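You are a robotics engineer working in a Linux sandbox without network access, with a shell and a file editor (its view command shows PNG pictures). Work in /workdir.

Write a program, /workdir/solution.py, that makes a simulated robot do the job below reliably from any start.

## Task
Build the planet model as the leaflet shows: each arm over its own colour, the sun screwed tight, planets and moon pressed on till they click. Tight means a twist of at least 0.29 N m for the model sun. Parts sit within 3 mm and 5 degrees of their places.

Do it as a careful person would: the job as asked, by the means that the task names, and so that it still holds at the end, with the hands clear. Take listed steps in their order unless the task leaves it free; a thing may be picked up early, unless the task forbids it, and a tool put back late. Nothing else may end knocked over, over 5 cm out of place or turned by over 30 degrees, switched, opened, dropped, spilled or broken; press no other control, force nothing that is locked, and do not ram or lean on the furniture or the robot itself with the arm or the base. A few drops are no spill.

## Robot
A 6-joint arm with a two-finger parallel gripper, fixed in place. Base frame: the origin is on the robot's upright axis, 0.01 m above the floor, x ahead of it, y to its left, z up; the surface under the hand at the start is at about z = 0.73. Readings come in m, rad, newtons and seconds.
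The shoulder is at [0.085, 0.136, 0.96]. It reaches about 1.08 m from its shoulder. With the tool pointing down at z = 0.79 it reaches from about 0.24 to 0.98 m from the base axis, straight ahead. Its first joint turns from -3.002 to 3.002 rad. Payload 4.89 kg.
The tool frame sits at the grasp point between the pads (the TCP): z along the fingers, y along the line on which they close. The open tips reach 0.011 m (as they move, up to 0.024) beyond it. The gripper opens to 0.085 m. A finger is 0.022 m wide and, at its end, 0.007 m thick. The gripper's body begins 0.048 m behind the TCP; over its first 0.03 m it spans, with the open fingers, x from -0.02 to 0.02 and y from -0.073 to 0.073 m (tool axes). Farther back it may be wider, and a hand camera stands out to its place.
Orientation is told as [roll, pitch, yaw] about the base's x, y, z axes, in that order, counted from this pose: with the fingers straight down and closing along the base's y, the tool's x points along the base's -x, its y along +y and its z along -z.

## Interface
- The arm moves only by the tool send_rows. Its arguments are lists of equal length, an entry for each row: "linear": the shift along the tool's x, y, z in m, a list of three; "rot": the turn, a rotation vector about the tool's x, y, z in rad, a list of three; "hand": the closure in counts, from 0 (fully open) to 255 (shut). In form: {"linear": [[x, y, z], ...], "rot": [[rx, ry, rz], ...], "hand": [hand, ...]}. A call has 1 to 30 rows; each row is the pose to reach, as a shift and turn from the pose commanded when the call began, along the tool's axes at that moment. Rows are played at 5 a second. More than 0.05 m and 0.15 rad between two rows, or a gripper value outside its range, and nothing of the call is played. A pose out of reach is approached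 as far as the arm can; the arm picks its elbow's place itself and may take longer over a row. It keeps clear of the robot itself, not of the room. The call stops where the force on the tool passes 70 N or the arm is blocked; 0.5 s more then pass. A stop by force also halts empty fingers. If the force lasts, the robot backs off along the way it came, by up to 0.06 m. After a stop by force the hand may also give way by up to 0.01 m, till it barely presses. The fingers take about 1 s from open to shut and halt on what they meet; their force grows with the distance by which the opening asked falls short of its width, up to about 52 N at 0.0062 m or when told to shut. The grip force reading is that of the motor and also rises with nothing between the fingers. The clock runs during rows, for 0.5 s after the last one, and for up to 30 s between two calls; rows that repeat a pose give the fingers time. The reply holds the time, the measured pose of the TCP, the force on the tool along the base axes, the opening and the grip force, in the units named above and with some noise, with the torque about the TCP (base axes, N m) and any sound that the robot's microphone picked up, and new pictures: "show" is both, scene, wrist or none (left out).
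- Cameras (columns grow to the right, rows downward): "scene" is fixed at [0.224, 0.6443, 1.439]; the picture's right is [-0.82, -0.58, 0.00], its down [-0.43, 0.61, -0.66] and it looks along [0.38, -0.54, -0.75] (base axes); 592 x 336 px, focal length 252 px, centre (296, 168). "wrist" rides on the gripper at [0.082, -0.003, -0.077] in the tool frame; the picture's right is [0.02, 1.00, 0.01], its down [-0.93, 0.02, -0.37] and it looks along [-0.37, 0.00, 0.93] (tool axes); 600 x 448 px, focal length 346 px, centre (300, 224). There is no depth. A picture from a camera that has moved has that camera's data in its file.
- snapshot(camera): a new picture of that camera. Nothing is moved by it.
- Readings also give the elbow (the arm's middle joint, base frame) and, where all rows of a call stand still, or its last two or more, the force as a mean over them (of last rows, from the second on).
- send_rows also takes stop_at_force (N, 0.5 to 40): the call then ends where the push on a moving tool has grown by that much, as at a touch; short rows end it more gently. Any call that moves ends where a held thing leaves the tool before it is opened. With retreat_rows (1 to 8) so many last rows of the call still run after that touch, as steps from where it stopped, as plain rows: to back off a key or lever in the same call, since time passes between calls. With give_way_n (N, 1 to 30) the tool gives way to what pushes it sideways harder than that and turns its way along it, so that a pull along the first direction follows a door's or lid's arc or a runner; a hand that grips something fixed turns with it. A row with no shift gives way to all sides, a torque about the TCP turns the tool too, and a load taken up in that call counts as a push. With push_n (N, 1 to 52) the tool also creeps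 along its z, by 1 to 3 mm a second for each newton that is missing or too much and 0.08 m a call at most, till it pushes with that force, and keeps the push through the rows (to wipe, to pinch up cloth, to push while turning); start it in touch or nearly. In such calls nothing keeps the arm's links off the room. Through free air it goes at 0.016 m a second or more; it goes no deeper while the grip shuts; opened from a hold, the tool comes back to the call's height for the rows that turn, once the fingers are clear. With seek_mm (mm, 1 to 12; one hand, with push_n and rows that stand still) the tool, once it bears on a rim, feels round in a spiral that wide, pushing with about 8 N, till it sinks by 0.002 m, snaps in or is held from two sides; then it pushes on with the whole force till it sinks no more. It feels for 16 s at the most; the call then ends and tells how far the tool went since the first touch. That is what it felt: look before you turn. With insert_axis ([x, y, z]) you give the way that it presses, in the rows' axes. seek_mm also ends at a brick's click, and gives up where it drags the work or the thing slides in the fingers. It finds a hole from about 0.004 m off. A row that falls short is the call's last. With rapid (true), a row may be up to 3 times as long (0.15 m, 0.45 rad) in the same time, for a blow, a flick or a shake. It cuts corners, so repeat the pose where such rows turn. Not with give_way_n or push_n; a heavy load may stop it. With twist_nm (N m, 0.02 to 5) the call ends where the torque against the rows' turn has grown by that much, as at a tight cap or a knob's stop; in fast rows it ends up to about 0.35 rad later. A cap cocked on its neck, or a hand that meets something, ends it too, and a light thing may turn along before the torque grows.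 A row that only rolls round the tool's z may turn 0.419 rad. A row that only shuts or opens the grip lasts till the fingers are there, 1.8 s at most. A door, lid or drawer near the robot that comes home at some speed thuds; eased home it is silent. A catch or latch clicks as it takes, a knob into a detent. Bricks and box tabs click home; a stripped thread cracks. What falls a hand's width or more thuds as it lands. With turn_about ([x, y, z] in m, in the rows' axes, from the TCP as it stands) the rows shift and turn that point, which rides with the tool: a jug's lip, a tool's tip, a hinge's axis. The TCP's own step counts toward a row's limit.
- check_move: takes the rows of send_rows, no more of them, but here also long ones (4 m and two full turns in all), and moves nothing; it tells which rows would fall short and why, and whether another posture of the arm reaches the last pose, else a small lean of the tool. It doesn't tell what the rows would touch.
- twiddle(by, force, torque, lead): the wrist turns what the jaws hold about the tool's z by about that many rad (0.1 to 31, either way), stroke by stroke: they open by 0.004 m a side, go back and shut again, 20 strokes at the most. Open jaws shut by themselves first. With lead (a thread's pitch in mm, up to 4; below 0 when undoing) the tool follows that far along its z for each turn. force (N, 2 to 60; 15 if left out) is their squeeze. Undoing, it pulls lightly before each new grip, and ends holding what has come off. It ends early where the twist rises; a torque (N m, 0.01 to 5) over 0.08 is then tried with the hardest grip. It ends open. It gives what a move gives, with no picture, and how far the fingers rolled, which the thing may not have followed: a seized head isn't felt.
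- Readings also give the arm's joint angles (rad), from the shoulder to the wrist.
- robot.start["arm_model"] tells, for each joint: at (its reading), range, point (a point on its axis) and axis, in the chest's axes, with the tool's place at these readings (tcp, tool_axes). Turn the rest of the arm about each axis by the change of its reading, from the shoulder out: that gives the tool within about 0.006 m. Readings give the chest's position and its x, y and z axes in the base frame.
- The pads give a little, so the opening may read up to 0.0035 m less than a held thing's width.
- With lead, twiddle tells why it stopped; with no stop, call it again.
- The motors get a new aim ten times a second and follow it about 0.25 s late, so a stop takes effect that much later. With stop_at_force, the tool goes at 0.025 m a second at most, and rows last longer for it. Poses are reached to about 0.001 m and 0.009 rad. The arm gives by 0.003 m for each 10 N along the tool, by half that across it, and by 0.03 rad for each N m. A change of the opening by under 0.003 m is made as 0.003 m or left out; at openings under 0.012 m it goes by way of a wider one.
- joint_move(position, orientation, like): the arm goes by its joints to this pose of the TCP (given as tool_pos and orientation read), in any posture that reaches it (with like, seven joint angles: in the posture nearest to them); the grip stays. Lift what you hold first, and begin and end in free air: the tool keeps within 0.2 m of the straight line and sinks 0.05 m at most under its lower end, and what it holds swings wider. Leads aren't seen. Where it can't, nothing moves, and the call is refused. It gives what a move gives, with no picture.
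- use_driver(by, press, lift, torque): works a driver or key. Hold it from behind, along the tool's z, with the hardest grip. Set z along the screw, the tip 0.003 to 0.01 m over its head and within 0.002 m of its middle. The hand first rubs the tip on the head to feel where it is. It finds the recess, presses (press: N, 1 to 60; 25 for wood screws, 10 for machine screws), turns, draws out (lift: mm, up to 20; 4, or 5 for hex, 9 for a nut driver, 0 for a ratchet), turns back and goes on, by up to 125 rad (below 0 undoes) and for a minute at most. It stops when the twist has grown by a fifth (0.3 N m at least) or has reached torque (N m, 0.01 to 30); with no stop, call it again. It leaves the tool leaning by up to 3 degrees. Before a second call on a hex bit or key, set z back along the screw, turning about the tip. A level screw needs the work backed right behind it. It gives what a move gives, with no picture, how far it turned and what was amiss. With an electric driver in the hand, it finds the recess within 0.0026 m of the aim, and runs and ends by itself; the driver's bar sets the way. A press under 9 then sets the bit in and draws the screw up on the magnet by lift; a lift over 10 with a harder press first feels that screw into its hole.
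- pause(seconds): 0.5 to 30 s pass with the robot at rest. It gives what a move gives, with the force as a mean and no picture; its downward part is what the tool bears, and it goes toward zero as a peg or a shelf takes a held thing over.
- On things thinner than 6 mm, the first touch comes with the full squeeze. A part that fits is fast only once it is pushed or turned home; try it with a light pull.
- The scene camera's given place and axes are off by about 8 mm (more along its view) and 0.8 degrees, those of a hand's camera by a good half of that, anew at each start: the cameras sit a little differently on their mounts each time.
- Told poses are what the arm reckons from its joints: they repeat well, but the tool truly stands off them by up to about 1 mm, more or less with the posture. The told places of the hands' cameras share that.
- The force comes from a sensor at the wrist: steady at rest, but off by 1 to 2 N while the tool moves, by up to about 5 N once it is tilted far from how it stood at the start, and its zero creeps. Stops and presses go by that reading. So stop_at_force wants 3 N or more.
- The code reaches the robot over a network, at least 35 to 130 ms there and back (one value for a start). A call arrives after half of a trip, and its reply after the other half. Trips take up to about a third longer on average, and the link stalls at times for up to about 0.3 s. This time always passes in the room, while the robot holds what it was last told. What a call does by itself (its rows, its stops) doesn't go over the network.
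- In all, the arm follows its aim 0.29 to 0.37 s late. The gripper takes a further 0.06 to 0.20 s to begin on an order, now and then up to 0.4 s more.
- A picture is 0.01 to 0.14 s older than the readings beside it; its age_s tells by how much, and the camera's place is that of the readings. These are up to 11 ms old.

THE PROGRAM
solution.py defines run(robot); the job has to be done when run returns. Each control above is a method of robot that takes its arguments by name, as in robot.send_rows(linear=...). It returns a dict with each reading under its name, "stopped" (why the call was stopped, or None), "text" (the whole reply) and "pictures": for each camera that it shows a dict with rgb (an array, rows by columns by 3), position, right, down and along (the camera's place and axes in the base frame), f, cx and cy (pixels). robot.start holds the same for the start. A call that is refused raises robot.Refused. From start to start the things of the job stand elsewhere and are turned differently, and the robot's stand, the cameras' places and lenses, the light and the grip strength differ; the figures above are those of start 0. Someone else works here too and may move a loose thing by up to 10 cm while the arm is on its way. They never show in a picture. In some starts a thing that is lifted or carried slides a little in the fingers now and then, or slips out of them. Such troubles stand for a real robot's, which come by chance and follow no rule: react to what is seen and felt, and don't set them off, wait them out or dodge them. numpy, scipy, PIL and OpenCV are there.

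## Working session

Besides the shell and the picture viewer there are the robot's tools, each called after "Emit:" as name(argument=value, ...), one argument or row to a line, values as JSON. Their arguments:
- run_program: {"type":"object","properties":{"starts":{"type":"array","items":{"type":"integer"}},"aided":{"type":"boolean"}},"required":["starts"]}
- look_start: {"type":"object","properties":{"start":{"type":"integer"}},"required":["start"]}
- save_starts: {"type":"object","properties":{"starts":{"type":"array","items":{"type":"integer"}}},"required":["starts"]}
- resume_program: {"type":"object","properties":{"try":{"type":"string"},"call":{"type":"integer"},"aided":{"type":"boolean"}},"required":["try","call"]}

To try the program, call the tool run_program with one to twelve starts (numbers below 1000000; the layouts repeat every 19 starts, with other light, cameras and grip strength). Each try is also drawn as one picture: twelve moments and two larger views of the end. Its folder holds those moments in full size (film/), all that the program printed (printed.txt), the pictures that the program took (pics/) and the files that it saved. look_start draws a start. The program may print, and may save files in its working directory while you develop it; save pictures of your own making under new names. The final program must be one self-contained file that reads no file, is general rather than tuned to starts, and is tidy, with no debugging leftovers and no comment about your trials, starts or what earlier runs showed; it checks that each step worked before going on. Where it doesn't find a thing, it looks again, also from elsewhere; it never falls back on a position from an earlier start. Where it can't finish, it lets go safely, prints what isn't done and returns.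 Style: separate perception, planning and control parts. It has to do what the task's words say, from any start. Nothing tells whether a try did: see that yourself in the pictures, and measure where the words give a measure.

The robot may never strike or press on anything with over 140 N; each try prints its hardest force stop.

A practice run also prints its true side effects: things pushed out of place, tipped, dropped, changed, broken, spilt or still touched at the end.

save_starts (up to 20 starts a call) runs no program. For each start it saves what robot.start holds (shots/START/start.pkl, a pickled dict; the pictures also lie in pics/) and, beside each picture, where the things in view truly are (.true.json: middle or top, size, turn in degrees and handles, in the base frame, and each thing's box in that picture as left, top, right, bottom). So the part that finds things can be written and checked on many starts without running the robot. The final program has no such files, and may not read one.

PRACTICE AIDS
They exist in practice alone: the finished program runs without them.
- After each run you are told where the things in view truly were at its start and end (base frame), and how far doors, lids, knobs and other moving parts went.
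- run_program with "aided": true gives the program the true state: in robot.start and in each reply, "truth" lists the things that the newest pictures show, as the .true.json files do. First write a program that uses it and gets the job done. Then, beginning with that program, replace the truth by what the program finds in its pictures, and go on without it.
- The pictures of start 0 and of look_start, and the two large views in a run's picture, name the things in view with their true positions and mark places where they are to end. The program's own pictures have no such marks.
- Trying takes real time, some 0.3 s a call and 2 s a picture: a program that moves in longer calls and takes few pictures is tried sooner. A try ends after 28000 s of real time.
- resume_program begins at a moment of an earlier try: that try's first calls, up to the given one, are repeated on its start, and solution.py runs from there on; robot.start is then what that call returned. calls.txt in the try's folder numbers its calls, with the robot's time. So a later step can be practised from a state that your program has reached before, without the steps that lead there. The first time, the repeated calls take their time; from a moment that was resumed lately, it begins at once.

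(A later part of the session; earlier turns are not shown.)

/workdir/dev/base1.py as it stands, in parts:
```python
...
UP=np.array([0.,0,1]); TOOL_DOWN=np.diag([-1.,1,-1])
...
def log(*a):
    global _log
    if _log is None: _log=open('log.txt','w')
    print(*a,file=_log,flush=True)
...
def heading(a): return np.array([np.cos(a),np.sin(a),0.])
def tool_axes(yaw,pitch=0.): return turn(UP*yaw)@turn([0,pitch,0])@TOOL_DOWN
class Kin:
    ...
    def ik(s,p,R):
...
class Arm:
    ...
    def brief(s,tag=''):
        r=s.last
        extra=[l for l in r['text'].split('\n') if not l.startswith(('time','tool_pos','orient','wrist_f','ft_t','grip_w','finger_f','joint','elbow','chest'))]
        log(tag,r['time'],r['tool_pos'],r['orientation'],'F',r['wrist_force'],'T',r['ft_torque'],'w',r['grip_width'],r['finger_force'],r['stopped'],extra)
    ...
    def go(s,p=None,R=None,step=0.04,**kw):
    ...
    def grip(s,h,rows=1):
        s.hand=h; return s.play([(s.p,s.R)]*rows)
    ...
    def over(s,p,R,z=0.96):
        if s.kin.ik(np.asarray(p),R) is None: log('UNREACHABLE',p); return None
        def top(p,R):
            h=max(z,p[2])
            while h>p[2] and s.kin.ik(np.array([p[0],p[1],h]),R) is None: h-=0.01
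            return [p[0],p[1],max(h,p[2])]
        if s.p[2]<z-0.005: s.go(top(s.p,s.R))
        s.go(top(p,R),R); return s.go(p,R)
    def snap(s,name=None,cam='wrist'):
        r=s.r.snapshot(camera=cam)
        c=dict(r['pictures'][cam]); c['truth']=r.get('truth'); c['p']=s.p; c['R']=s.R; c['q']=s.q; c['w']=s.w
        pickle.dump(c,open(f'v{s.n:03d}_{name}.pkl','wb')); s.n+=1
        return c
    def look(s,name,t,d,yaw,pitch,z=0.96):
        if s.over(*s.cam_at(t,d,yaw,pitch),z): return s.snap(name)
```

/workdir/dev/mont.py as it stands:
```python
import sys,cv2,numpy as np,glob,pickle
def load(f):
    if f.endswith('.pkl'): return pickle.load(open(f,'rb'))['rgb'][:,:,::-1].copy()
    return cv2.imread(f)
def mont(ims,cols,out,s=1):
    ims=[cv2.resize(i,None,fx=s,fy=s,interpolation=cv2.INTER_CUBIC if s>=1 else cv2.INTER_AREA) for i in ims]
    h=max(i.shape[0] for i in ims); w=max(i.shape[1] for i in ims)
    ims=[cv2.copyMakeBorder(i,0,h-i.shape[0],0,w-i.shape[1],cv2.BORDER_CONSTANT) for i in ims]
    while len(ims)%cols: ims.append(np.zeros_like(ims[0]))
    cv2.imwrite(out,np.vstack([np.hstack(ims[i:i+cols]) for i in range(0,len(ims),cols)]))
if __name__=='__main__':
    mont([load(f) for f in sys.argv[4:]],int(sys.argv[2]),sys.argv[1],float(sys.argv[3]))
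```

Emit:
run_program(
  starts=[0],
  aided=true,
)

```text
start 0: the program ran to its end; ended at 177 s after 103 calls; force stops 0; side effects: none; picture: runs/010_start0/film.png
truly, at the start (base frame, m): planet stand middle [0.684, 0.265, 0.814], turned -140.0 degrees; planet arm middle [0.754, 0.571, 0.753], turned 88.0 degrees; planet arm middle [0.868, 0.542, 0.753], turned -83.0 degrees; planet arm middle [0.797, 0.581, 0.753], turned 97.0 degrees; planet arm middle [0.676, 0.568, 0.753], turned 105.0 degrees; planet arm middle [0.617, 0.588, 0.753], turned 74.0 degrees; planet arm middle [0.639, 0.046, 0.753], turned -174.0 degrees; planet arm middle [0.562, 0.674, 0.753], turned 1.0 degrees; planet arm middle [0.515, 0.206, 0.744], turned 113.0 degrees; brass sleeve middle [0.542, 0.273, 0.748], turned -33.0 degrees; planet neptune middle [0.838, -0.039, 0.76], turned -90.0 degrees; planet uranus middle [0.829, -0.132, 0.753], turned 93.0 degrees; planet saturn middle [0.675, -0.074, 0.755], turned 154.0 degrees; planet jupiter middle [0.558, 0.083, 0.758], turned -77.0 degrees; planet mars middle [0.665, -0.136, 0.748], turned -13.0 degrees; planet earth middle [0.9, 0.095, 0.742], turned -103.0 degrees
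truly, at the end (base frame, m): planet stand middle [0.686, 0.265, 0.814], turned -139.0 degrees; planet arm middle [0.773, 0.259, 0.775], turned -4.0 degrees; planet arm middle [0.868, 0.542, 0.753], turned -83.0 degrees; planet arm middle [0.797, 0.581, 0.753], turned 97.0 degrees; planet arm middle [0.679, 0.572, 0.753], turned 96.0 degrees; planet arm middle [0.72, 0.294, 0.789], turned 41.0 degrees; planet arm middle [0.651, 0.25, 0.804], turned -140.0 degrees; planet arm middle [0.688, 0.292, 0.814], turned 86.0 degrees; planet arm middle [0.664, 0.266, 0.874], turned 176.0 degrees; brass sleeve middle [0.542, 0.273, 0.748], turned -33.0 degrees; planet neptune middle [0.838, -0.039, 0.76], turned -90.0 degrees; planet saturn middle [0.675, -0.074, 0.755], turned 154.0 degrees; planet jupiter middle [0.558, 0.083, 0.758], turned -77.0 degrees; planet earth middle [0.9, 0.095, 0.742], turned -103.0 degrees; planet kit board middle [0.712, 0.254, 0.741], turned -90.0 degrees
```

```bash
cd /workdir; d=$(ls -d runs/*|tail -1); echo $d; cut -c1-175 $d/log.txt | grep -v "^above\|^open\|^down"; python3 dev/mont.py tmp/a.png 4 0.75 $d/v*above.pkl $d/v*done.pkl
```

```text
runs/010_start0
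== neptune 3.141592653589793
grip 9.1 [0.7543, 0.5577, 0.763] [0.007, 0.004, -1.598] F [-0.2, -0.9, 0.4] T [0.13, -0.03, 0.0] w 0.0097 52.3 None ['mean force: [-0.17, -0.71, 0.49]']
on 25.5 [0.7577, 0.2586, 0.8781] [-0.004, -0.004, 3.059] F [-0.3, -1.3, 1.0] T [0.06, 0.01, 0.04] w 0.0097 51.6 None []
home 26.6 [0.7574, 0.2581, 0.8749] [-0.002, 0.0, 3.054] F [-0.4, -2.1, -0.8] T [-0.05, -0.21, -0.08] w 0.0097 51.8 stopped in row 3: the force on the tool changed by as much a
height 0.11180000000000001
NO uranus
NO saturn
== jupiter 3.141592653589793
grip 43.9 [0.6765, 0.567, 0.7633] [0.002, -0.002, -1.314] F [-0.5, -0.4, 1.4] T [0.06, -0.06, 0.02] w 0.0097 51.7 None ['mean force: [-0.43, -0.35, 1.01]']
on 57.9 [0.7187, 0.2235, 0.8775] [-0.001, 0.003, 2.269] F [-0.1, -0.2, 0.4] T [0.02, -0.02, 0.01] w 0.0 41.9 None []
home 61.2 [0.7178, 0.2228, 0.8243] [-0.003, -0.007, 2.267] F [-0.1, -1.7, -0.1] T [0.13, 0.0, -0.01] w 0.0 41.9 stopped in row 13: the force on the tool changed by as much as 
height 0.06120000000000003
== mars 3.141592653589793
grip 77.9 [0.6188, 0.5929, 0.7637] [0.004, -0.002, -1.85] F [-0.1, -0.3, 1.1] T [0.03, 0.0, 0.01] w 0.0097 52.1 None ['mean force: [-0.27, -0.22, 0.94]']
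on 90.2 [0.723, 0.2975, 0.8805] [0.0, 0.0, -2.442] F [2.6, -0.8, 5.4] T [-0.09, 0.12, 0.1] w 0.0097 52.2 None []
home 91.4 [0.7225, 0.297, 0.8774] [-0.004, 0.005, -2.44] F [0.6, -1.3, 1.2] T [0.1, -0.09, 0.12] w 0.0097 51.6 stopped in row 3: the force on the tool changed by as much as wa
height 0.11429999999999996
== earth 3.141592653589793
grip 105.2 [0.6369, 0.0337, 0.7635] [0.009, -0.003, 0.107] F [-0.1, -0.6, 1.1] T [0.07, -0.01, 0.0] w 0.0097 51.9 None ['mean force: [-0.13, -0.48, 1.06]']
on 115.2 [0.6534, 0.2395, 0.8866] [-0.004, -0.006, 0.696] F [0.8, 0.1, -0.3] T [0.07, -0.01, -0.01] w 0.0097 52.1 stopped in row 13: the force on the tool changed by as much a
home 116.4 [0.6539, 0.2398, 0.8837] [0.002, 0.003, 0.695] F [4.3, 1.5, -2.2] T [0.0, 0.06, -0.06] w 0.0097 51.1 stopped in row 3: the force on the tool changed by as much as w
height 0.12060000000000004
== venus 3.141592653589793
grip 130.6 [0.5699, 0.6743, 0.7633] [0.003, 0.007, -3.119] F [-0.5, -0.9, 0.6] T [0.11, -0.07, -0.01] w 0.0097 52.1 None ['mean force: [-0.4, -0.86, 0.53]']
on 146.8 [0.6871, 0.3, 0.8909] [0.002, 0.002, -1.653] F [1.2, 0.4, 0.0] T [0.1, -0.01, 0.02] w 0.0097 52.1 stopped in row 12: the force on the tool changed by as much as was a
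home 147.9 [0.6867, 0.2998, 0.8906] [0.0, 0.0, -1.653] F [1.3, 0.6, -0.1] T [0.07, 0.01, 0.02] w 0.0097 51.5 stopped in row 3: the force on the tool changed by as much as was 
height 0.12749999999999995
== mercury 3.141592653589793
grip 158.7 [0.5112, 0.2147, 0.7537] [0.0, -0.003, -1.169] F [-0.2, -0.4, 0.5] T [0.06, -0.03, -0.01] w 0.0097 51.6 None ['mean force: [-0.12, -0.5, 0.7]']
on 169.2 [0.6545, 0.2679, 0.8888] [-0.003, -0.012, -0.091] F [0.9, -1.6, 0.6] T [0.09, 0.06, -0.03] w 0.0097 51.7 stopped in row 12: the force on the tool changed by as much a
home 170.3 [0.6545, 0.2678, 0.8881] [-0.002, 0.0, -0.091] F [0.2, -1.0, 0.1] T [0.13, 0.03, 0.0] w 0.0097 51.0 stopped in row 3: the force on the tool changed by as much as wa
height 0.125
{'name': 'planet stand', 'centre': [0.686, 0.265, 0.814], 'size': [0.179, 0.179, 0.15], 'yaw': -139.0, 'tilt': 0, 'foot_top_z': [0.739, 0.889]}
{'name': 'planet arm', 'centre': [0.773, 0.259, 0.775], 'size': [0.205, 0.029, 0.028], 'yaw': -4.0, 'tilt': 3, 'foot_top_z': [0.755, 0.794]}
{'name': 'planet arm', 'centre': [0.868, 0.542, 0.753], 'size': [0.185, 0.029, 0.028], 'yaw': -83.0, 'tilt': 0, 'foot_top_z': [0.739, 0.767]}
{'name': 'planet arm', 'centre': [0.797, 0.581, 0.753], 'size': [0.164, 0.029, 0.028], 'yaw': 97.0, 'tilt': 0, 'foot_top_z': [0.739, 0.767]}
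{'name': 'planet arm', 'centre': [0.679, 0.572, 0.753], 'size': [0.14, 0.029, 0.028], 'yaw': 96.0, 'tilt': 0, 'foot_top_z': [0.739, 0.767]}
{'name': 'planet arm', 'centre': [0.72, 0.294, 0.789], 'size': [0.119, 0.029, 0.028], 'yaw': 41.0, 'tilt': 3, 'foot_top_z': [0.772, 0.806]}
{'name': 'planet arm', 'centre': [0.651, 0.25, 0.804], 'size': [0.101, 0.053, 0.028], 'yaw': -140.0, 'tilt': 1, 'foot_top_z': [0.788, 0.819]}
{'name': 'planet arm', 'centre': [0.688, 0.292, 0.814], 'size': [0.084, 0.029, 0.028], 'yaw': 86.0, 'tilt': 2, 'foot_top_z': [0.799, 0.83]}
{'name': 'planet arm', 'centre': [0.664, 0.266, 0.874], 'size': [0.068, 0.029, 0.028], 'yaw': 176.0, 'tilt': 13, 'foot_top_z': [0.852, 0.895]}
{'name': 'brass sleeve', 'centre': [0.542, 0.273, 0.748], 'size': [0.023, 0.023, 0.018], 'yaw': -33.0, 'tilt': 0, 'foot_top_z': [0.739, 0.757]}
{'name': 'planet neptune', 'centre': [0.838, -0.039, 0.76], 'size': [0.024, 0.024, 0.026], 'yaw': -90.0, 'tilt': 0, 'foot_top_z': [0.747, 0.773]}
{'name': 'planet saturn', 'centre': [0.675, -0.074, 0.755], 'size': [0.051, 0.051, 0.032], 'yaw': 154.0, 'tilt': 0, 'foot_top_z': [0.739, 0.771]}
{'name': 'planet jupiter', 'centre': [0.558, 0.083, 0.758], 'size': [0.035, 0.035, 0.038], 'yaw': -77.0, 'tilt': 0, 'foot_top_z': [0.739, 0.777]}
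{'name': 'planet earth', 'centre': [0.9, 0.095, 0.742], 'size': [0.021, 0.021, 0.023], 'yaw': -103.0, 'tilt': 0, 'foot_top_z': [0.73, 0.753]}
{'name': 'planet kit board', 'centre': [0.712, 0.254, 0.741], 'size': [0.858, 0.341, 0.021], 'yaw': -90.0, 'tilt': 0, 'foot_top_z': [0.73, 0.752]}
```

View /workdir/tmp/a.png

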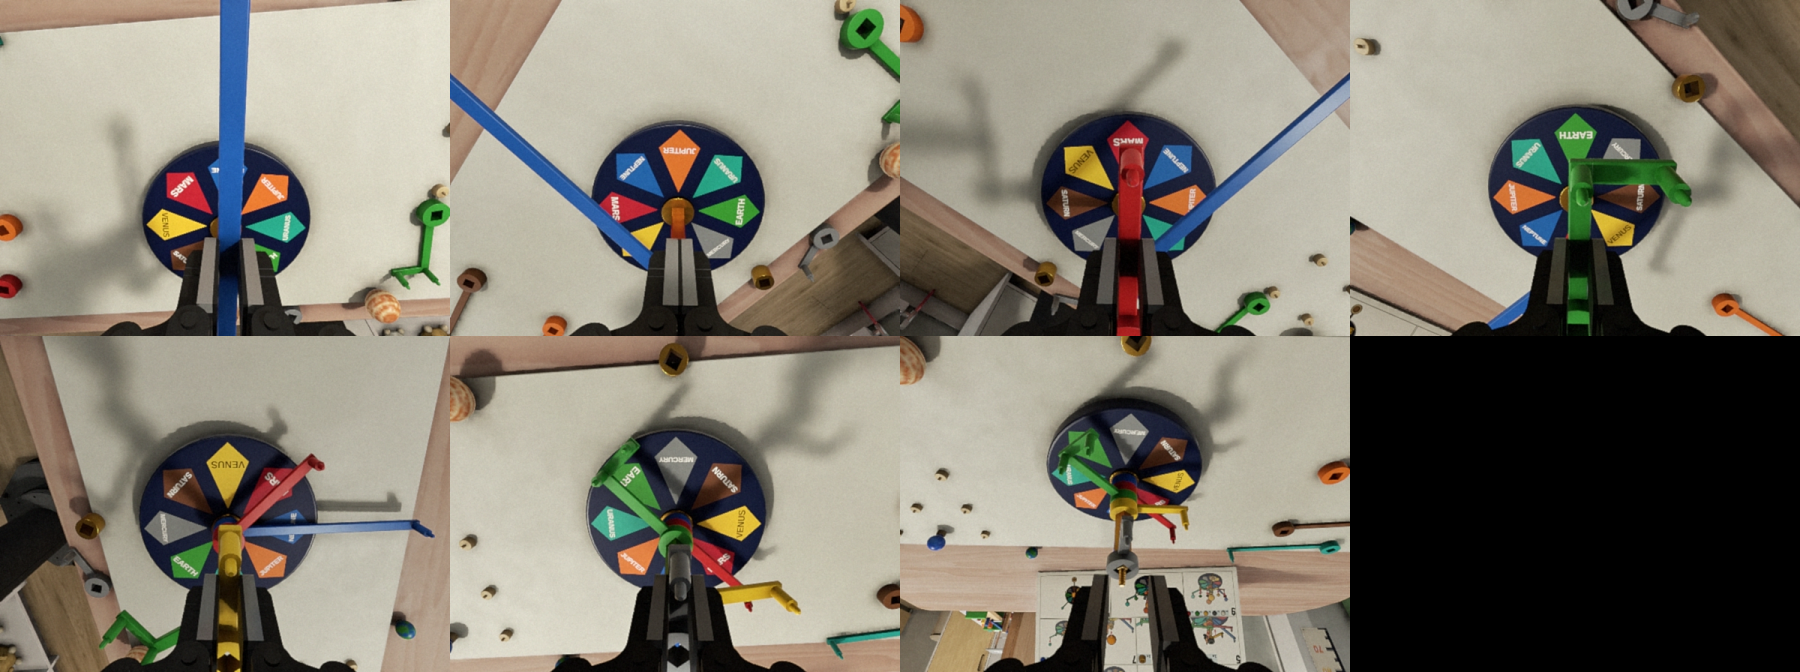

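```bash
cd /workdir && grep -i "sound\|thud\|heard\|left" runs/010_start0/log.txt | cut -c1-20,130-330 | head
cat > dev/e2.py <<'E'
ARMS=[('neptune',.1856,3),('uranus',.166,1),('saturn',.1445,6),('jupiter',.1208,2),('mars',.0996,4),('earth',.082,0),('venus',.0647,5),('mercury',.0492,7)]
def counts(w): return int(round(np.interp(w,[0,.009,.0133,.0183,.0254,.0351,.0523,.0683,.085],[255,230,215,200,180,150,100,50,0])))
def tip(w): return np.interp(w,[0,.009,.0183,.0254,.0351,.0523,.0683,.085],[.0232,.0235,.0236,.0233,.0223,.0197,.0164,.0102])
S=np.array([0.6831,0.2652,0.739]); SY=-2.442
def put_arms(a,T):
    arms=sorted([t for t in T if t['name']=='planet arm'],key=lambda t:-t['size'][0])+[t for t in T if 'sleeve' in t['name']]
    for i,((n,L,k),t) in enumerate(zip(ARMS+[('sleeve',.0096,2)],arms)):
        yaw=np.radians(t['yaw']); e=heading(yaw)
        hub=np.array(t['centre'])-e*((L+.0192)/2-.0144)+(heading(yaw+np.pi/2)*.012 if n=='earth' else 0); hub[2]=t['foot_top_z'][0]
        ty=SY+k*np.pi/4; C=[]
        for off in np.radians(np.arange(0,360,10)):
            for pitch in np.radians([0,-5,5,-10,10,-15,15,-20,20,-25,25,30]):
                R=tool_axes(yaw+off,pitch); R2=tool_axes(ty+off,pitch); hi=abs(np.sin(off))>0.51
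                h=(.0045 if hi else .001)+.011*abs(np.sin(pitch))
                g=R.T@(UP*h)-np.array([0,0,tip(.029)]); p=hub+R@g; p2=S+R2@g
                if all(a.kin.ik(*x) is not None for x in [(p,R),(p+UP*.06,R),(p2+UP*.165,R2)]): C.append((abs(pitch)+hi*.2+.01*abs(np.sin(off)),off,pitch,p,R,p2,R2))
        if not C: log('NO',n); continue
        _,off,pitch,p,R,p2,R2=min(C,key=lambda c:c[0])
        log('==',n,off,pitch)
        a.hand=counts(.042)
        az=np.arctan2(p[1],p[0]); V=heading(az)*min(.75,np.hypot(*p[:2]))+UP*.96
        a.go(V,R); a.go(p+UP*.06,R); a.go(p+UP*.015,R); a.go(p,R,step=.003,stop_at_force=4); a.brief('down')
        a.grip(255,2); a.brief('grip')
        a.go(p+UP*.06,R,step=.01); a.brief('lift'); a.go(V,R)
        a.over(p2+UP*.16,R2); a.go(p2+UP*.153,R2); a.brief('above'); a.snap(n+'above')
        for h in (.135,.13,.125,.12,.11,.10,.087):
            a.go(p2+UP*h,R2,step=.0025,stop_at_force=10); a.brief(f'on{h}')
            if a.last['stopped']: break
        log('height',a.p[2]-p2[2])
        a.grip(counts(.04),2); a.brief('open')
        a.go(p2+UP*.16,R2,step=.02); a.brief('up')
def run(robot):
    a=Arm(robot); T=robot.start['truth']
    put_arms(a,T)
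    a.look('done',S+UP*.08,.22,0,-.7,1.0)
    for t in a.snap('sc','scene')['truth'][:10]: log(t['name'],t['centre'],t['yaw'],t['tilt'],t['foot_top_z'])
E
cat dev/base1.py dev/e2.py > solution.py
```

```text
(no output)
```

Emit:
run_program(
  starts=[0],
  aided=true,
)

```text
start 0: the program ran to its end; ended at 268 s after 167 calls; force stops 0; side effects: none; picture: runs/011_start0/film.png
truly, at the start (base frame, m): planet stand middle [0.684, 0.265, 0.814], turned -140.0 degrees; planet arm middle [0.754, 0.571, 0.753], turned 88.0 degrees; planet arm middle [0.868, 0.542, 0.753], turned -83.0 degrees; planet arm middle [0.797, 0.581, 0.753], turned 97.0 degrees; planet arm middle [0.676, 0.568, 0.753], turned 105.0 degrees; planet arm middle [0.617, 0.588, 0.753], turned 74.0 degrees; planet arm middle [0.639, 0.046, 0.753], turned -174.0 degrees; planet arm middle [0.562, 0.674, 0.753], turned 1.0 degrees; planet arm middle [0.515, 0.206, 0.744], turned 113.0 degrees; brass sleeve middle [0.542, 0.273, 0.748], turned -33.0 degrees; planet neptune middle [0.838, -0.039, 0.76], turned -90.0 degrees; planet uranus middle [0.829, -0.132, 0.753], turned 93.0 degrees; planet saturn middle [0.675, -0.074, 0.755], turned 154.0 degrees; planet jupiter middle [0.558, 0.083, 0.758], turned -77.0 degrees; planet mars middle [0.665, -0.136, 0.748], turned -13.0 degrees; planet earth middle [0.9, 0.095, 0.742], turned -103.0 degrees
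truly, at the end (base frame, m): planet stand middle [0.684, 0.265, 0.814], turned -140.0 degrees; planet arm middle [0.771, 0.257, 0.777], turned -5.0 degrees; planet arm middle [0.676, 0.187, 0.789], turned -95.0 degrees; planet arm middle [0.746, 0.515, 0.753], turned 90.0 degrees; planet arm middle [0.72, 0.222, 0.801], turned -50.0 degrees; planet arm middle [0.719, 0.294, 0.813], turned 40.0 degrees; planet arm middle [0.649, 0.251, 0.825], turned -141.0 degrees; planet arm middle [0.687, 0.292, 0.837], turned 84.0 degrees; planet arm middle [0.664, 0.267, 0.849], turned 174.0 degrees; brass sleeve middle [0.684, 0.265, 0.855], turned -50.0 degrees; planet neptune middle [0.838, -0.039, 0.76], turned -90.0 degrees; planet jupiter middle [0.558, 0.083, 0.758], turned -77.0 degrees; planet earth middle [0.9, 0.095, 0.742], turned -103.0 degrees; planet kit board middle [0.712, 0.254, 0.741], turned -90.0 degrees
```

```bash
cd /workdir; d=$(ls -d runs/*|tail -1); echo $d; grep -v "^above\|^open\|^down\|^up\|^lift\|^grip" $d/log.txt | sed 's/\] \[[^F]*F/] F/' | cut -c1-125 ; grep -i "sound\|thud\|heard\|left" $d/log.txt | cut -c1-20,130-330 | head; python3 dev/mont.py tmp/a.png 4 0.75 $d/v*above.pkl $d/v*done.pkl
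```

```text
runs/011_start0
== neptune 0.0 0.0
on0.135 20.5 [0.6835, 0.2652, 0.8976] F [0.0, -0.3, 0.5] T [0.03, 0.0, 0.02] w 0.0293 52.0 None []
on0.13 21.6 [0.6826, 0.2647, 0.8935] F [0.0, -0.2, 0.3] T [0.03, 0.0, 0.01] w 0.0293 51.7 None []
on0.125 22.9 [0.6829, 0.265, 0.8884] F [-1.1, -1.9, 1.3] T [0.02, 0.06, -0.01] w 0.0293 51.5 None []
on0.12 24.2 [0.6831, 0.265, 0.883] F [-3.0, -2.7, 2.8] T [-0.04, 0.07, -0.03] w 0.0293 51.7 None []
on0.11 25.9 [0.683, 0.2649, 0.8724] F [-3.3, -2.7, 3.2] T [-0.06, 0.1, -0.02] w 0.0293 51.8 None []
on0.1 27.4 [0.6828, 0.2651, 0.8636] F [-1.9, -4.4, 3.6] T [-0.02, 0.04, -0.04] w 0.0293 51.8 None []
on0.087 29.3 [0.6831, 0.2654, 0.8505] F [-4.9, -6.1, 6.0] T [-0.08, 0.1, 0.06] w 0.0293 52.1 None []
height 0.08757113402061856
== uranus 2.6179938779914944 -0.4363323129985824
on0.135 53.6 [0.6778, 0.2581, 0.9003] F [0.2, -0.1, 2.8] T [-0.15, 0.15, 0.01] w 0.0289 51.3 None []
on0.13 54.7 [0.6776, 0.2565, 0.8964] F [0.5, 1.4, 2.5] T [-0.2, 0.08, -0.03] w 0.0289 51.6 None []
on0.125 56.0 [0.6781, 0.2576, 0.8932] F [-1.3, 1.6, 10.8] T [-0.04, 0.13, -0.09] w 0.0289 51.5 None []
on0.12 57.6 [0.6778, 0.2572, 0.8908] F [0.1, 0.6, 2.0] T [-0.2, 0.12, 0.0] w 0.0289 52.2 stopped in row 4: the force on the t
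height 0.12537058933581924
== saturn 0.0 0.0
on0.135 79.9 [0.6832, 0.2648, 0.9118] F [-0.4, -0.3, 1.5] T [0.02, -0.11, -0.02] w 0.0 41.7 stopped in row 6: the force on th
height 0.14887113402061858
== jupiter 0.0 0.0
on0.135 105.6 [0.683, 0.2655, 0.8979] F [0.0, -0.4, 0.6] T [0.04, 0.02, -0.01] w 0.0293 52.1 None []
on0.13 106.7 [0.6831, 0.2646, 0.8927] F [0.1, -0.5, 0.8] T [0.08, 0.02, 0.0] w 0.0293 51.8 None []
on0.125 107.8 [0.6833, 0.2652, 0.8882] F [-0.3, -2.8, 1.9] T [0.05, -0.12, -0.03] w 0.0293 52.0 None []
on0.12 109.1 [0.6833, 0.265, 0.883] F [0.0, -1.4, 0.8] T [0.11, -0.07, 0.0] w 0.0293 51.5 None []
on0.11 110.8 [0.6833, 0.2651, 0.8732] F [1.4, -3.7, 2.9] T [0.09, 0.0, -0.01] w 0.0293 51.8 None []
on0.1 112.5 [0.6835, 0.265, 0.8636] F [1.6, -3.6, 2.2] T [0.03, -0.05, -0.03] w 0.0293 52.1 None []
on0.087 114.4 [0.6835, 0.2651, 0.8495] F [2.6, -3.4, 2.7] T [0.08, -0.01, -0.01] w 0.0293 52.2 None []
height 0.08657113402061856
== mars 0.0 0.0
on0.135 137.9 [0.6832, 0.2653, 0.8979] F [0.0, -0.7, 0.8] T [0.08, 0.01, 0.01] w 0.0293 51.6 None []
on0.13 139.0 [0.6829, 0.2654, 0.8929] F [0.0, -0.7, 0.4] T [0.09, 0.02, 0.0] w 0.0293 51.9 None []
on0.125 140.1 [0.6832, 0.265, 0.8876] F [0.1, -1.2, 0.8] T [0.12, -0.01, 0.01] w 0.0293 51.7 None []
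on0.12 141.2 [0.6832, 0.2649, 0.8835] F [-0.5, -1.1, 1.3] T [0.04, 0.03, 0.01] w 0.0293 51.9 None []
on0.11 142.9 [0.6835, 0.265, 0.8731] F [1.3, -3.1, 3.2] T [0.0, -0.02, -0.02] w 0.0293 51.5 None []
on0.1 144.6 [0.6831, 0.2646, 0.863] F [1.7, -3.1, 2.6] T [0.03, -0.14, 0.0] w 0.0293 51.9 None []
on0.087 146.5 [0.6832, 0.2649, 0.8505] F [2.4, -4.9, 4.2] T [-0.02, -0.2, -0.03] w 0.0293 52.1 None []
height 0.08757113402061856
== earth 0.0 0.0
on0.135 171.8 [0.683, 0.2646, 0.8982] F [-0.9, -0.3, 0.7] T [0.02, -0.14, 0.0] w 0.0293 51.8 None []
on0.13 173.1 [0.6832, 0.2655, 0.8928] F [0.9, 0.1, 2.0] T [0.08, -0.01, 0.0] w 0.0293 51.6 None []
on0.125 174.2 [0.6839, 0.2659, 0.8881] F [1.9, 0.4, 2.6] T [0.14, -0.13, 0.02] w 0.0293 51.6 None []
on0.12 175.6 [0.6835, 0.2658, 0.8848] F [4.3, 2.2, 4.3] T [0.14, -0.14, 0.03] w 0.0293 51.2 None []
on0.11 177.2 [0.6835, 0.2654, 0.8762] F [4.1, 1.0, -3.1] T [0.09, -0.08, 0.01] w 0.0293 51.7 stopped in row 5: the force on t
height 0.1132711340206185
== venus 0.0 0.0
on0.135 201.7 [0.6831, 0.2647, 0.8987] F [0.2, -0.4, 0.5] T [0.05, 0.02, 0.02] w 0.0293 51.6 None []
on0.13 203.0 [0.6827, 0.2656, 0.8928] F [-0.2, -0.2, 0.7] T [0.0, -0.01, 0.01] w 0.0293 51.7 None []
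on0.125 204.1 [0.6831, 0.2649, 0.8878] F [0.6, -0.8, 1.6] T [-0.01, -0.06, 0.01] w 0.0293 51.8 None []
on0.12 205.2 [0.6831, 0.2649, 0.8828] F [0.0, -0.7, 0.3] T [0.09, 0.01, 0.01] w 0.0293 51.8 None []
on0.11 206.7 [0.6833, 0.265, 0.8729] F [-0.6, -0.6, 0.7] T [0.04, -0.07, 0.0] w 0.0293 52.3 None []
on0.1 208.2 [0.6828, 0.2649, 0.8629] F [-0.1, -0.6, 1.4] T [0.06, -0.01, 0.03] w 0.0293 52.4 None []
on0.087 210.1 [0.6833, 0.2653, 0.851] F [0.7, -3.2, 3.5] T [-0.01, -0.11, 0.04] w 0.0293 52.4 None []
height 0.0880711340206185
== mercury 0.0 0.0
on0.135 230.5 [0.684, 0.2649, 0.8991] F [0.7, -2.1, 4.5] T [-0.01, -0.14, -0.02] w 0.0289 52.3 None []
on0.13 232.0 [0.6838, 0.2649, 0.899] F [0.4, 0.0, 1.8] T [0.02, -0.14, 0.0] w 0.0289 52.4 stopped in row 3: the force on the 
height 0.13607113402061854
== sleeve 0.0 0.0
on0.135 255.7 [0.6831, 0.2648, 0.8975] F [-0.1, -1.1, 0.2] T [0.16, -0.01, 0.0] w 0.023 51.5 None []
on0.13 256.8 [0.6837, 0.2655, 0.8935] F [0.8, -2.5, 2.4] T [0.06, -0.12, 0.03] w 0.023 51.9 None []
on0.125 258.1 [0.6834, 0.2645, 0.8912] F [1.3, -4.3, 8.3] T [-0.04, -0.18, 0.08] w 0.023 52.0 None []
on0.12 259.5 [0.6834, 0.2646, 0.8912] F [-0.3, -1.2, 1.6] T [0.08, -0.16, 0.03] w 0.023 52.3 stopped in row 4: the force on t
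height 0.12827113402061852
planet stand [0.684, 0.265, 0.814] -140.0 0 [0.739, 0.889]
planet arm [0.771, 0.257, 0.777] -5.0 1 [0.762, 0.793]
planet arm [0.676, 0.187, 0.789] -95.0 1 [0.773, 0.805]
planet arm [0.746, 0.515, 0.753] 90.0 0 [0.739, 0.767]
planet arm [0.72, 0.222, 0.801] -50.0 1 [0.785, 0.816]
planet arm [0.719, 0.294, 0.813] 40.0 1 [0.799, 0.828]
planet arm [0.649, 0.251, 0.825] -141.0 1 [0.811, 0.84]
planet arm [0.687, 0.292, 0.837] 84.0 1 [0.822, 0.852]
planet arm [0.664, 0.267, 0.849] 174.0 1 [0.834, 0.863]
brass sleeve [0.684, 0.265, 0.855] -50.0 1 [0.846, 0.864]
```

View /workdir/tmp/a.png

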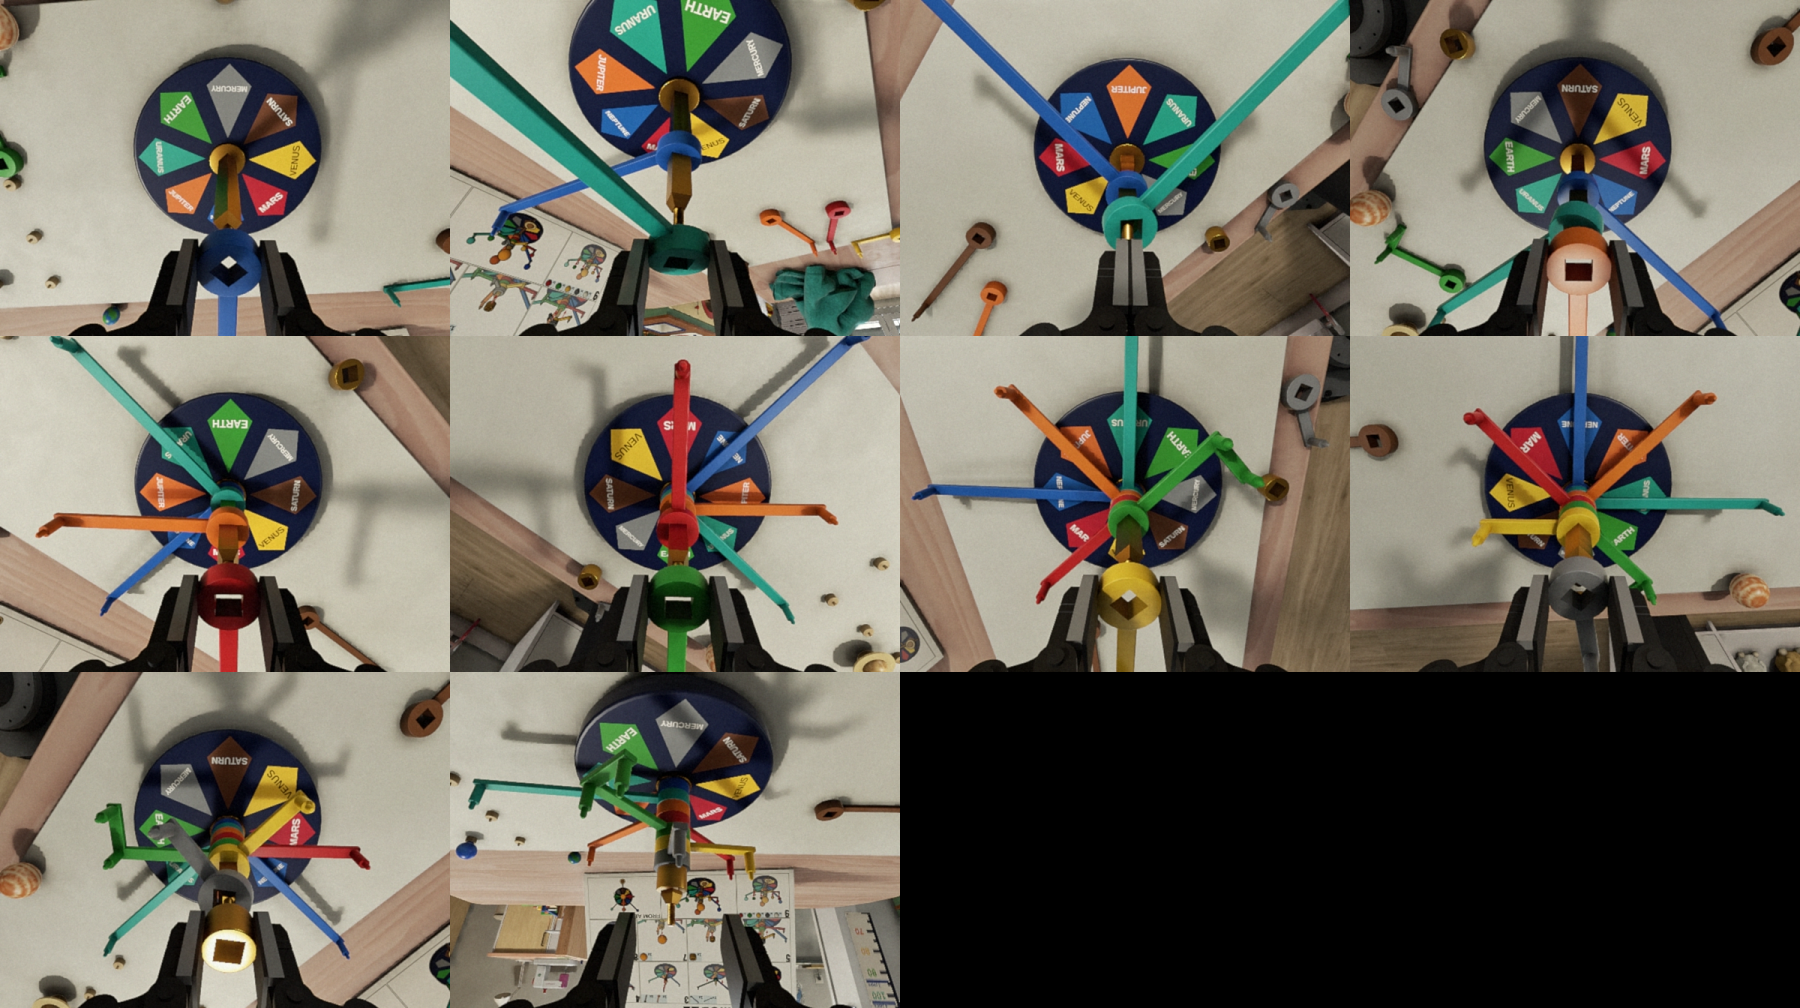

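```bash
cd /workdir
python3 - <<'E'
s=open('dev/e2.py').read()
s=s[:s.index('def run(')]
s=s.replace("        yaw=np.radians(t['yaw'])","        t=[u for u in a.snap('sc','scene')['truth']+[t] if u['name']==t['name'] and u['size']==t['size']][0]\n        yaw=np.radians(t['yaw'])")
s=s.replace("""        for h in (.135,.13,.125,.12,.11,.10,.087):
            a.go(p2+UP*h,R2,step=.0025,stop_at_force=10); a.brief(f'on{h}')
            if a.last['stopped']: break
""","""        h=max(.087,.0232+.012*i-.001)
        if MODE==0: a.go(p2+UP*h,R2,step=.005,stop_at_force=20); a.brief(f'on{h}')
        elif MODE==1: a.go(p2+UP*h,R2,step=.005,give_way_n=2,stop_at_force=20); a.brief(f'on{h}')
        else: a.go(p2+UP*h,R2,step=.005); a.brief(f'on{h}')
""").replace("; a.snap(n+'above')","")
s+='''
def run(robot):
    global MODE,S
    a=Arm(robot); T=robot.start['truth']
    MODE={549:0,387:1,519:2}[int(a.p[0]*1000+.01)]
    if MODE: S=np.array([.6838,.265,.739])
    put_arms(a,T)
    a.look('done',S+UP*.08,.22,0,-.7,1.0)
    for t in a.snap('sc','scene')['truth'][:10]: log(t['name'],t['centre'],t['yaw'],t['tilt'],t['foot_top_z'])
'''
open('dev/e2.py','w').write(s)
E
cat dev/base1.py dev/e2.py > solution.py
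```

```text
(no output)
```

Emit:
run_program(
  starts=[0,19,38],
  aided=true,
)

```text
start 0: the program ran to its end; ended at 222 s after 131 calls; force stops 0; side effects: none; picture: runs/012_start0/film.png
truly, at the start (base frame, m): planet stand middle [0.684, 0.265, 0.814], turned -140.0 degrees; planet arm middle [0.754, 0.571, 0.753], turned 88.0 degrees; planet arm middle [0.868, 0.542, 0.753], turned -83.0 degrees; planet arm middle [0.797, 0.581, 0.753], turned 97.0 degrees; planet arm middle [0.676, 0.568, 0.753], turned 105.0 degrees; planet arm middle [0.617, 0.588, 0.753], turned 74.0 degrees; planet arm middle [0.639, 0.046, 0.753], turned -174.0 degrees; planet arm middle [0.562, 0.674, 0.753], turned 1.0 degrees; planet arm middle [0.515, 0.206, 0.744], turned 113.0 degrees; brass sleeve middle [0.542, 0.273, 0.748], turned -33.0 degrees; planet neptune middle [0.838, -0.039, 0.76], turned -90.0 degrees; planet uranus middle [0.829, -0.132, 0.753], turned 93.0 degrees; planet saturn middle [0.675, -0.074, 0.755], turned 154.0 degrees; planet jupiter middle [0.558, 0.083, 0.758], turned -77.0 degrees; planet mars middle [0.665, -0.136, 0.748], turned -13.0 degrees; planet earth middle [0.9, 0.095, 0.742], turned -103.0 degrees
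truly, at the end (base frame, m): planet stand middle [0.684, 0.265, 0.814], turned -140.0 degrees; planet arm middle [0.771, 0.257, 0.778], turned -5.0 degrees; planet arm middle [0.831, 0.5, 0.753], turned -85.0 degrees; planet arm middle [0.641, 0.317, 0.79], turned 130.0 degrees; planet arm middle [0.719, 0.222, 0.802], turned -50.0 degrees; planet arm middle [0.718, 0.294, 0.813], turned 40.0 degrees; planet arm middle [0.649, 0.251, 0.825], turned -140.0 degrees; planet arm middle [0.686, 0.292, 0.836], turned 85.0 degrees; planet arm middle [0.664, 0.267, 0.848], turned 175.0 degrees; brass sleeve middle [0.684, 0.265, 0.854], turned -50.0 degrees; planet neptune middle [0.838, -0.039, 0.76], turned -90.0 degrees; planet jupiter middle [0.558, 0.083, 0.758], turned -77.0 degrees; planet earth middle [0.9, 0.095, 0.742], turned -103.0 degrees; planet kit board middle [0.712, 0.254, 0.741], turned -90.0 degrees

start 19: the program ran to its end; ended at 237 s after 131 calls; force stops 0; side effects: none; picture: runs/012_start19/film.png
truly, at the start (base frame, m): planet stand middle [0.684, 0.265, 0.814], turned -140.0 degrees; planet arm middle [0.754, 0.571, 0.753], turned 88.0 degrees; planet arm middle [0.868, 0.542, 0.753], turned -83.0 degrees; planet arm middle [0.797, 0.581, 0.753], turned 97.0 degrees; planet arm middle [0.676, 0.568, 0.753], turned 105.0 degrees; planet arm middle [0.617, 0.588, 0.753], turned 74.0 degrees; planet arm middle [0.639, 0.046, 0.753], turned -174.0 degrees; planet arm middle [0.562, 0.674, 0.753], turned 1.0 degrees; planet arm middle [0.515, 0.206, 0.744], turned 113.0 degrees; brass sleeve middle [0.542, 0.273, 0.748], turned -33.0 degrees; planet neptune middle [0.838, -0.039, 0.76], turned -90.0 degrees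; planet uranus middle [0.829, -0.132, 0.753], turned 93.0 degrees; planet saturn middle [0.675, -0.074, 0.755], turned 154.0 degrees; planet jupiter middle [0.558, 0.083, 0.758], turned -77.0 degrees; planet mars middle [0.665, -0.136, 0.748], turned -13.0 degrees; planet venus middle [0.641, -0.188, 0.741], turned -28.0 degrees
truly, at the end (base frame, m): planet stand middle [0.683, 0.265, 0.814], turned -139.0 degrees; planet arm middle [0.771, 0.258, 0.778], turned -4.0 degrees; planet arm middle [0.676, 0.187, 0.79], turned -95.0 degrees; planet arm middle [0.639, 0.316, 0.801], turned 131.0 degrees; planet arm middle [0.689, 0.496, 0.753], turned 104.0 degrees; planet arm middle [0.717, 0.294, 0.813], turned 41.0 degrees; planet arm middle [0.648, 0.25, 0.825], turned -139.0 degrees; planet arm middle [0.685, 0.292, 0.836], turned 86.0 degrees; planet arm middle [0.664, 0.266, 0.848], turned 176.0 degrees; brass sleeve middle [0.683, 0.265, 0.855], turned -49.0 degrees; planet neptune middle [0.838, -0.039, 0.76], turned -90.0 degrees; planet uranus middle [0.829, -0.132, 0.753], turned 93.0 degrees; planet saturn middle [0.675, -0.074, 0.755], turned 154.0 degrees; planet jupiter middle [0.558, 0.083, 0.758], turned -77.0 degrees; planet earth middle [0.9, 0.095, 0.742], turned -103.0 degrees; planet venus middle [0.641, -0.188, 0.741], turned -28.0 degrees

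start 38: the program ran to its end; ended at 227 s after 131 calls; force stops 0; side effects: none; picture: runs/012_start38/film.png
truly, at the start (base frame, m): planet stand middle [0.684, 0.265, 0.814], turned -140.0 degrees; planet arm middle [0.754, 0.571, 0.753], turned 88.0 degrees; planet arm middle [0.868, 0.542, 0.753], turned -83.0 degrees; planet arm middle [0.797, 0.581, 0.753], turned 97.0 degrees; planet arm middle [0.676, 0.568, 0.753], turned 105.0 degrees; planet arm middle [0.617, 0.588, 0.753], turned 74.0 degrees; planet arm middle [0.639, 0.046, 0.753], turned -174.0 degrees; planet arm middle [0.562, 0.674, 0.753], turned 1.0 degrees; planet arm middle [0.515, 0.206, 0.744], turned 113.0 degrees; brass sleeve middle [0.542, 0.273, 0.748], turned -33.0 degrees; planet uranus middle [0.829, -0.132, 0.753], turned 93.0 degrees; planet saturn middle [0.675, -0.074, 0.755], turned 154.0 degrees; planet jupiter middle [0.558, 0.083, 0.758], turned -77.0 degrees; planet mars middle [0.665, -0.136, 0.748], turned -13.0 degrees; planet earth middle [0.9, 0.095, 0.742], turned -103.0 degrees; planet venus middle [0.641, -0.188, 0.741], turned -28.0 degrees
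truly, at the end (base frame, m): planet stand middle [0.684, 0.265, 0.814], turned -140.0 degrees; planet arm middle [0.771, 0.258, 0.778], turned -5.0 degrees; planet arm middle [0.677, 0.188, 0.79], turned -95.0 degrees; planet arm middle [0.64, 0.316, 0.802], turned 130.0 degrees; planet arm middle [0.72, 0.223, 0.813], turned -50.0 degrees; planet arm middle [0.718, 0.294, 0.825], turned 40.0 degrees; planet arm middle [0.649, 0.251, 0.836], turned -140.0 degrees; planet arm middle [0.686, 0.292, 0.848], turned 85.0 degrees; planet arm middle [0.664, 0.266, 0.86], turned 177.0 degrees; brass sleeve middle [0.684, 0.265, 0.866], turned -51.0 degrees; planet neptune middle [0.838, -0.039, 0.76], turned -90.0 degrees; planet uranus middle [0.829, -0.132, 0.753], turned 93.0 degrees; planet saturn middle [0.675, -0.074, 0.755], turned 154.0 degrees; planet jupiter middle [0.558, 0.083, 0.758], turned -77.0 degrees; planet earth middle [0.9, 0.095, 0.742], turned -103.0 degrees; planet venus middle [0.641, -0.188, 0.741], turned -28.0 degrees
```

```bash
cd /workdir; for d in $(ls -d runs/*|tail -3); do echo $d; ls -l --time-style=full-iso $d/log.txt; grep  "^on\|^heig" $d/log.txt | sed 's/\] \[[^F]*F/] F/' | cut -c1-150 | paste - - ; done
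```

```text
runs/012_start0
-rw-r--r-- 1 agent agent 9770 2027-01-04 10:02:39.675978281 +0000 runs/012_start0/log.txt
on0.087 21.5 [0.683, 0.2651, 0.8504] F [1.2, -3.3, 2.1] T [0.03, -0.02, 0.0] w 0.0293 52.1 None []	height 0.08747113402061857
on0.087 44.7 [0.6771, 0.2568, 0.9102] F [0.1, -0.6, 3.6] T [-0.23, 0.09, -0.01] w 0.0 41.3 stopped in row 6: the force on the tool changed by as much 	height 0.1447705893358192
on0.087 67.8 [0.683, 0.2653, 0.8502] F [-0.1, -0.3, 0.8] T [0.1, 0.04, -0.01] w 0.0293 51.5 None []	height 0.08727113402061848
on0.087 92.7 [0.6834, 0.2647, 0.8497] F [1.9, -3.2, 2.9] T [0.04, -0.05, -0.02] w 0.0293 51.2 None []	height 0.08677113402061853
on0.087 117.2 [0.6832, 0.2651, 0.8497] F [-0.1, -0.5, 0.3] T [0.04, -0.02, -0.01] w 0.0293 51.6 None []	height 0.08677113402061853
on0.087 143.2 [0.6839, 0.2656, 0.8537] F [-3.0, 2.1, 4.4] T [-0.35, -0.66, 0.05] w 0.0285 43.1 None []	height 0.09077113402061854
on0.0942 168.5 [0.6831, 0.265, 0.8565] F [-0.1, -0.3, 0.2] T [0.01, -0.01, 0.01] w 0.0293 51.8 None []	height 0.09357113402061856
on0.1062 189.7 [0.6836, 0.265, 0.8702] F [2.7, 0.8, 2.8] T [0.14, -0.01, 0.01] w 0.0293 52.4 None []	height 0.1072711340206185
on0.1182 213.8 [0.6837, 0.2644, 0.881] F [-0.4, -0.3, 0.1] T [0.04, -0.05, 0.02] w 0.023 51.8 None []	height 0.11807113402061853
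runs/012_start19
-rw-r--r-- 1 agent agent 10049 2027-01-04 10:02:49.254438984 +0000 runs/012_start19/log.txt
on0.087 24.0 [0.6841, 0.2652, 0.8495] F [-0.1, -0.1, -0.2] T [0.01, 0.0, 0.0] w 0.0293 76.7 None []	height 0.08657113402061856
on0.087 50.2 [0.6776, 0.2572, 0.8528] F [-0.4, -0.3, 0.9] T [0.0, 0.01, -0.02] w 0.0288 76.8 None []	height 0.0873705893358192
on0.087 75.2 [0.6841, 0.2648, 0.8496] F [-0.2, 0.4, 1.0] T [0.0, -0.05, -0.01] w 0.0293 76.7 None []	height 0.08667113402061855
on0.087 99.6 [0.6836, 0.2646, 0.9136] F [-0.6, 1.0, 1.7] T [-0.11, -0.17, 0.0] w 0.0 67.0 stopped in row 4: the force on the tool changed by as much a	height 0.1506711340206185
on0.087 124.5 [0.6838, 0.2645, 0.8498] F [-0.8, 0.5, 0.6] T [-0.05, -0.11, -0.03] w 0.0293 77.5 None []	height 0.08687113402061852
on0.087 151.8 [0.684, 0.2653, 0.8498] F [-0.3, -0.1, 0.8] T [0.01, -0.05, -0.02] w 0.0293 76.8 None []	height 0.08687113402061852
on0.0942 179.4 [0.684, 0.2652, 0.8576] F [-1.0, 0.1, 0.0] T [0.0, -0.12, -0.01] w 0.0293 77.0 None []	height 0.09467113402061855
on0.1062 202.6 [0.6837, 0.265, 0.8686] F [-0.7, 0.0, 0.4] T [0.01, -0.1, -0.02] w 0.0293 76.9 None []	height 0.10567113402061856
on0.1182 227.5 [0.6833, 0.2654, 0.881] F [0.1, -0.5, 0.0] T [0.07, 0.04, 0.0] w 0.0232 76.3 None []	height 0.11807113402061853
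runs/012_start38
-rw-r--r-- 1 agent agent 9425 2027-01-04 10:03:07.243975444 +0000 runs/012_start38/log.txt
on0.087 21.9 [0.6837, 0.2653, 0.8499] F [-0.1, -0.3, -0.8] T [0.05, 0.0, 0.01] w 0.0292 79.3 None []	height 0.08697113402061851
on0.087 47.3 [0.6783, 0.2577, 0.8528] F [1.2, -0.2, 1.5] T [-0.07, 0.21, 0.1] w 0.0288 79.8 None []	height 0.0873705893358192
on0.087 71.2 [0.6841, 0.2649, 0.8499] F [1.0, 0.2, 0.3] T [0.0, 0.08, 0.0] w 0.0292 80.0 None []	height 0.08697113402061851
on0.087 96.7 [0.683, 0.265, 0.8496] F [0.5, 0.9, -0.1] T [-0.1, 0.02, 0.0] w 0.0292 79.9 None []	height 0.08667113402061855
on0.087 120.7 [0.6835, 0.2653, 0.8497] F [0.6, 0.3, 0.0] T [-0.03, 0.1, 0.01] w 0.0292 79.6 None []	height 0.08677113402061853
on0.087 146.9 [0.6838, 0.2649, 0.8501] F [0.2, 0.4, -0.1] T [-0.03, 0.05, -0.01] w 0.0292 79.8 None []	height 0.08717113402061849
on0.0942 172.5 [0.6842, 0.2653, 0.8582] F [-2.4, -1.9, 1.7] T [-0.04, 0.08, 0.02] w 0.0292 79.8 None []	height 0.09527113402061849
on0.1062 193.5 [0.6848, 0.2653, 0.8774] F [-3.2, -0.8, 17.3] T [0.02, 0.11, 0.01] w 0.0292 80.0 None []	height 0.11447113402061848
on0.1182 218.7 [0.6839, 0.2648, 0.8814] F [0.1, -0.5, 0.2] T [-0.04, 0.02, 0.01] w 0.0232 79.8 None []	height 0.11847113402061848
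```

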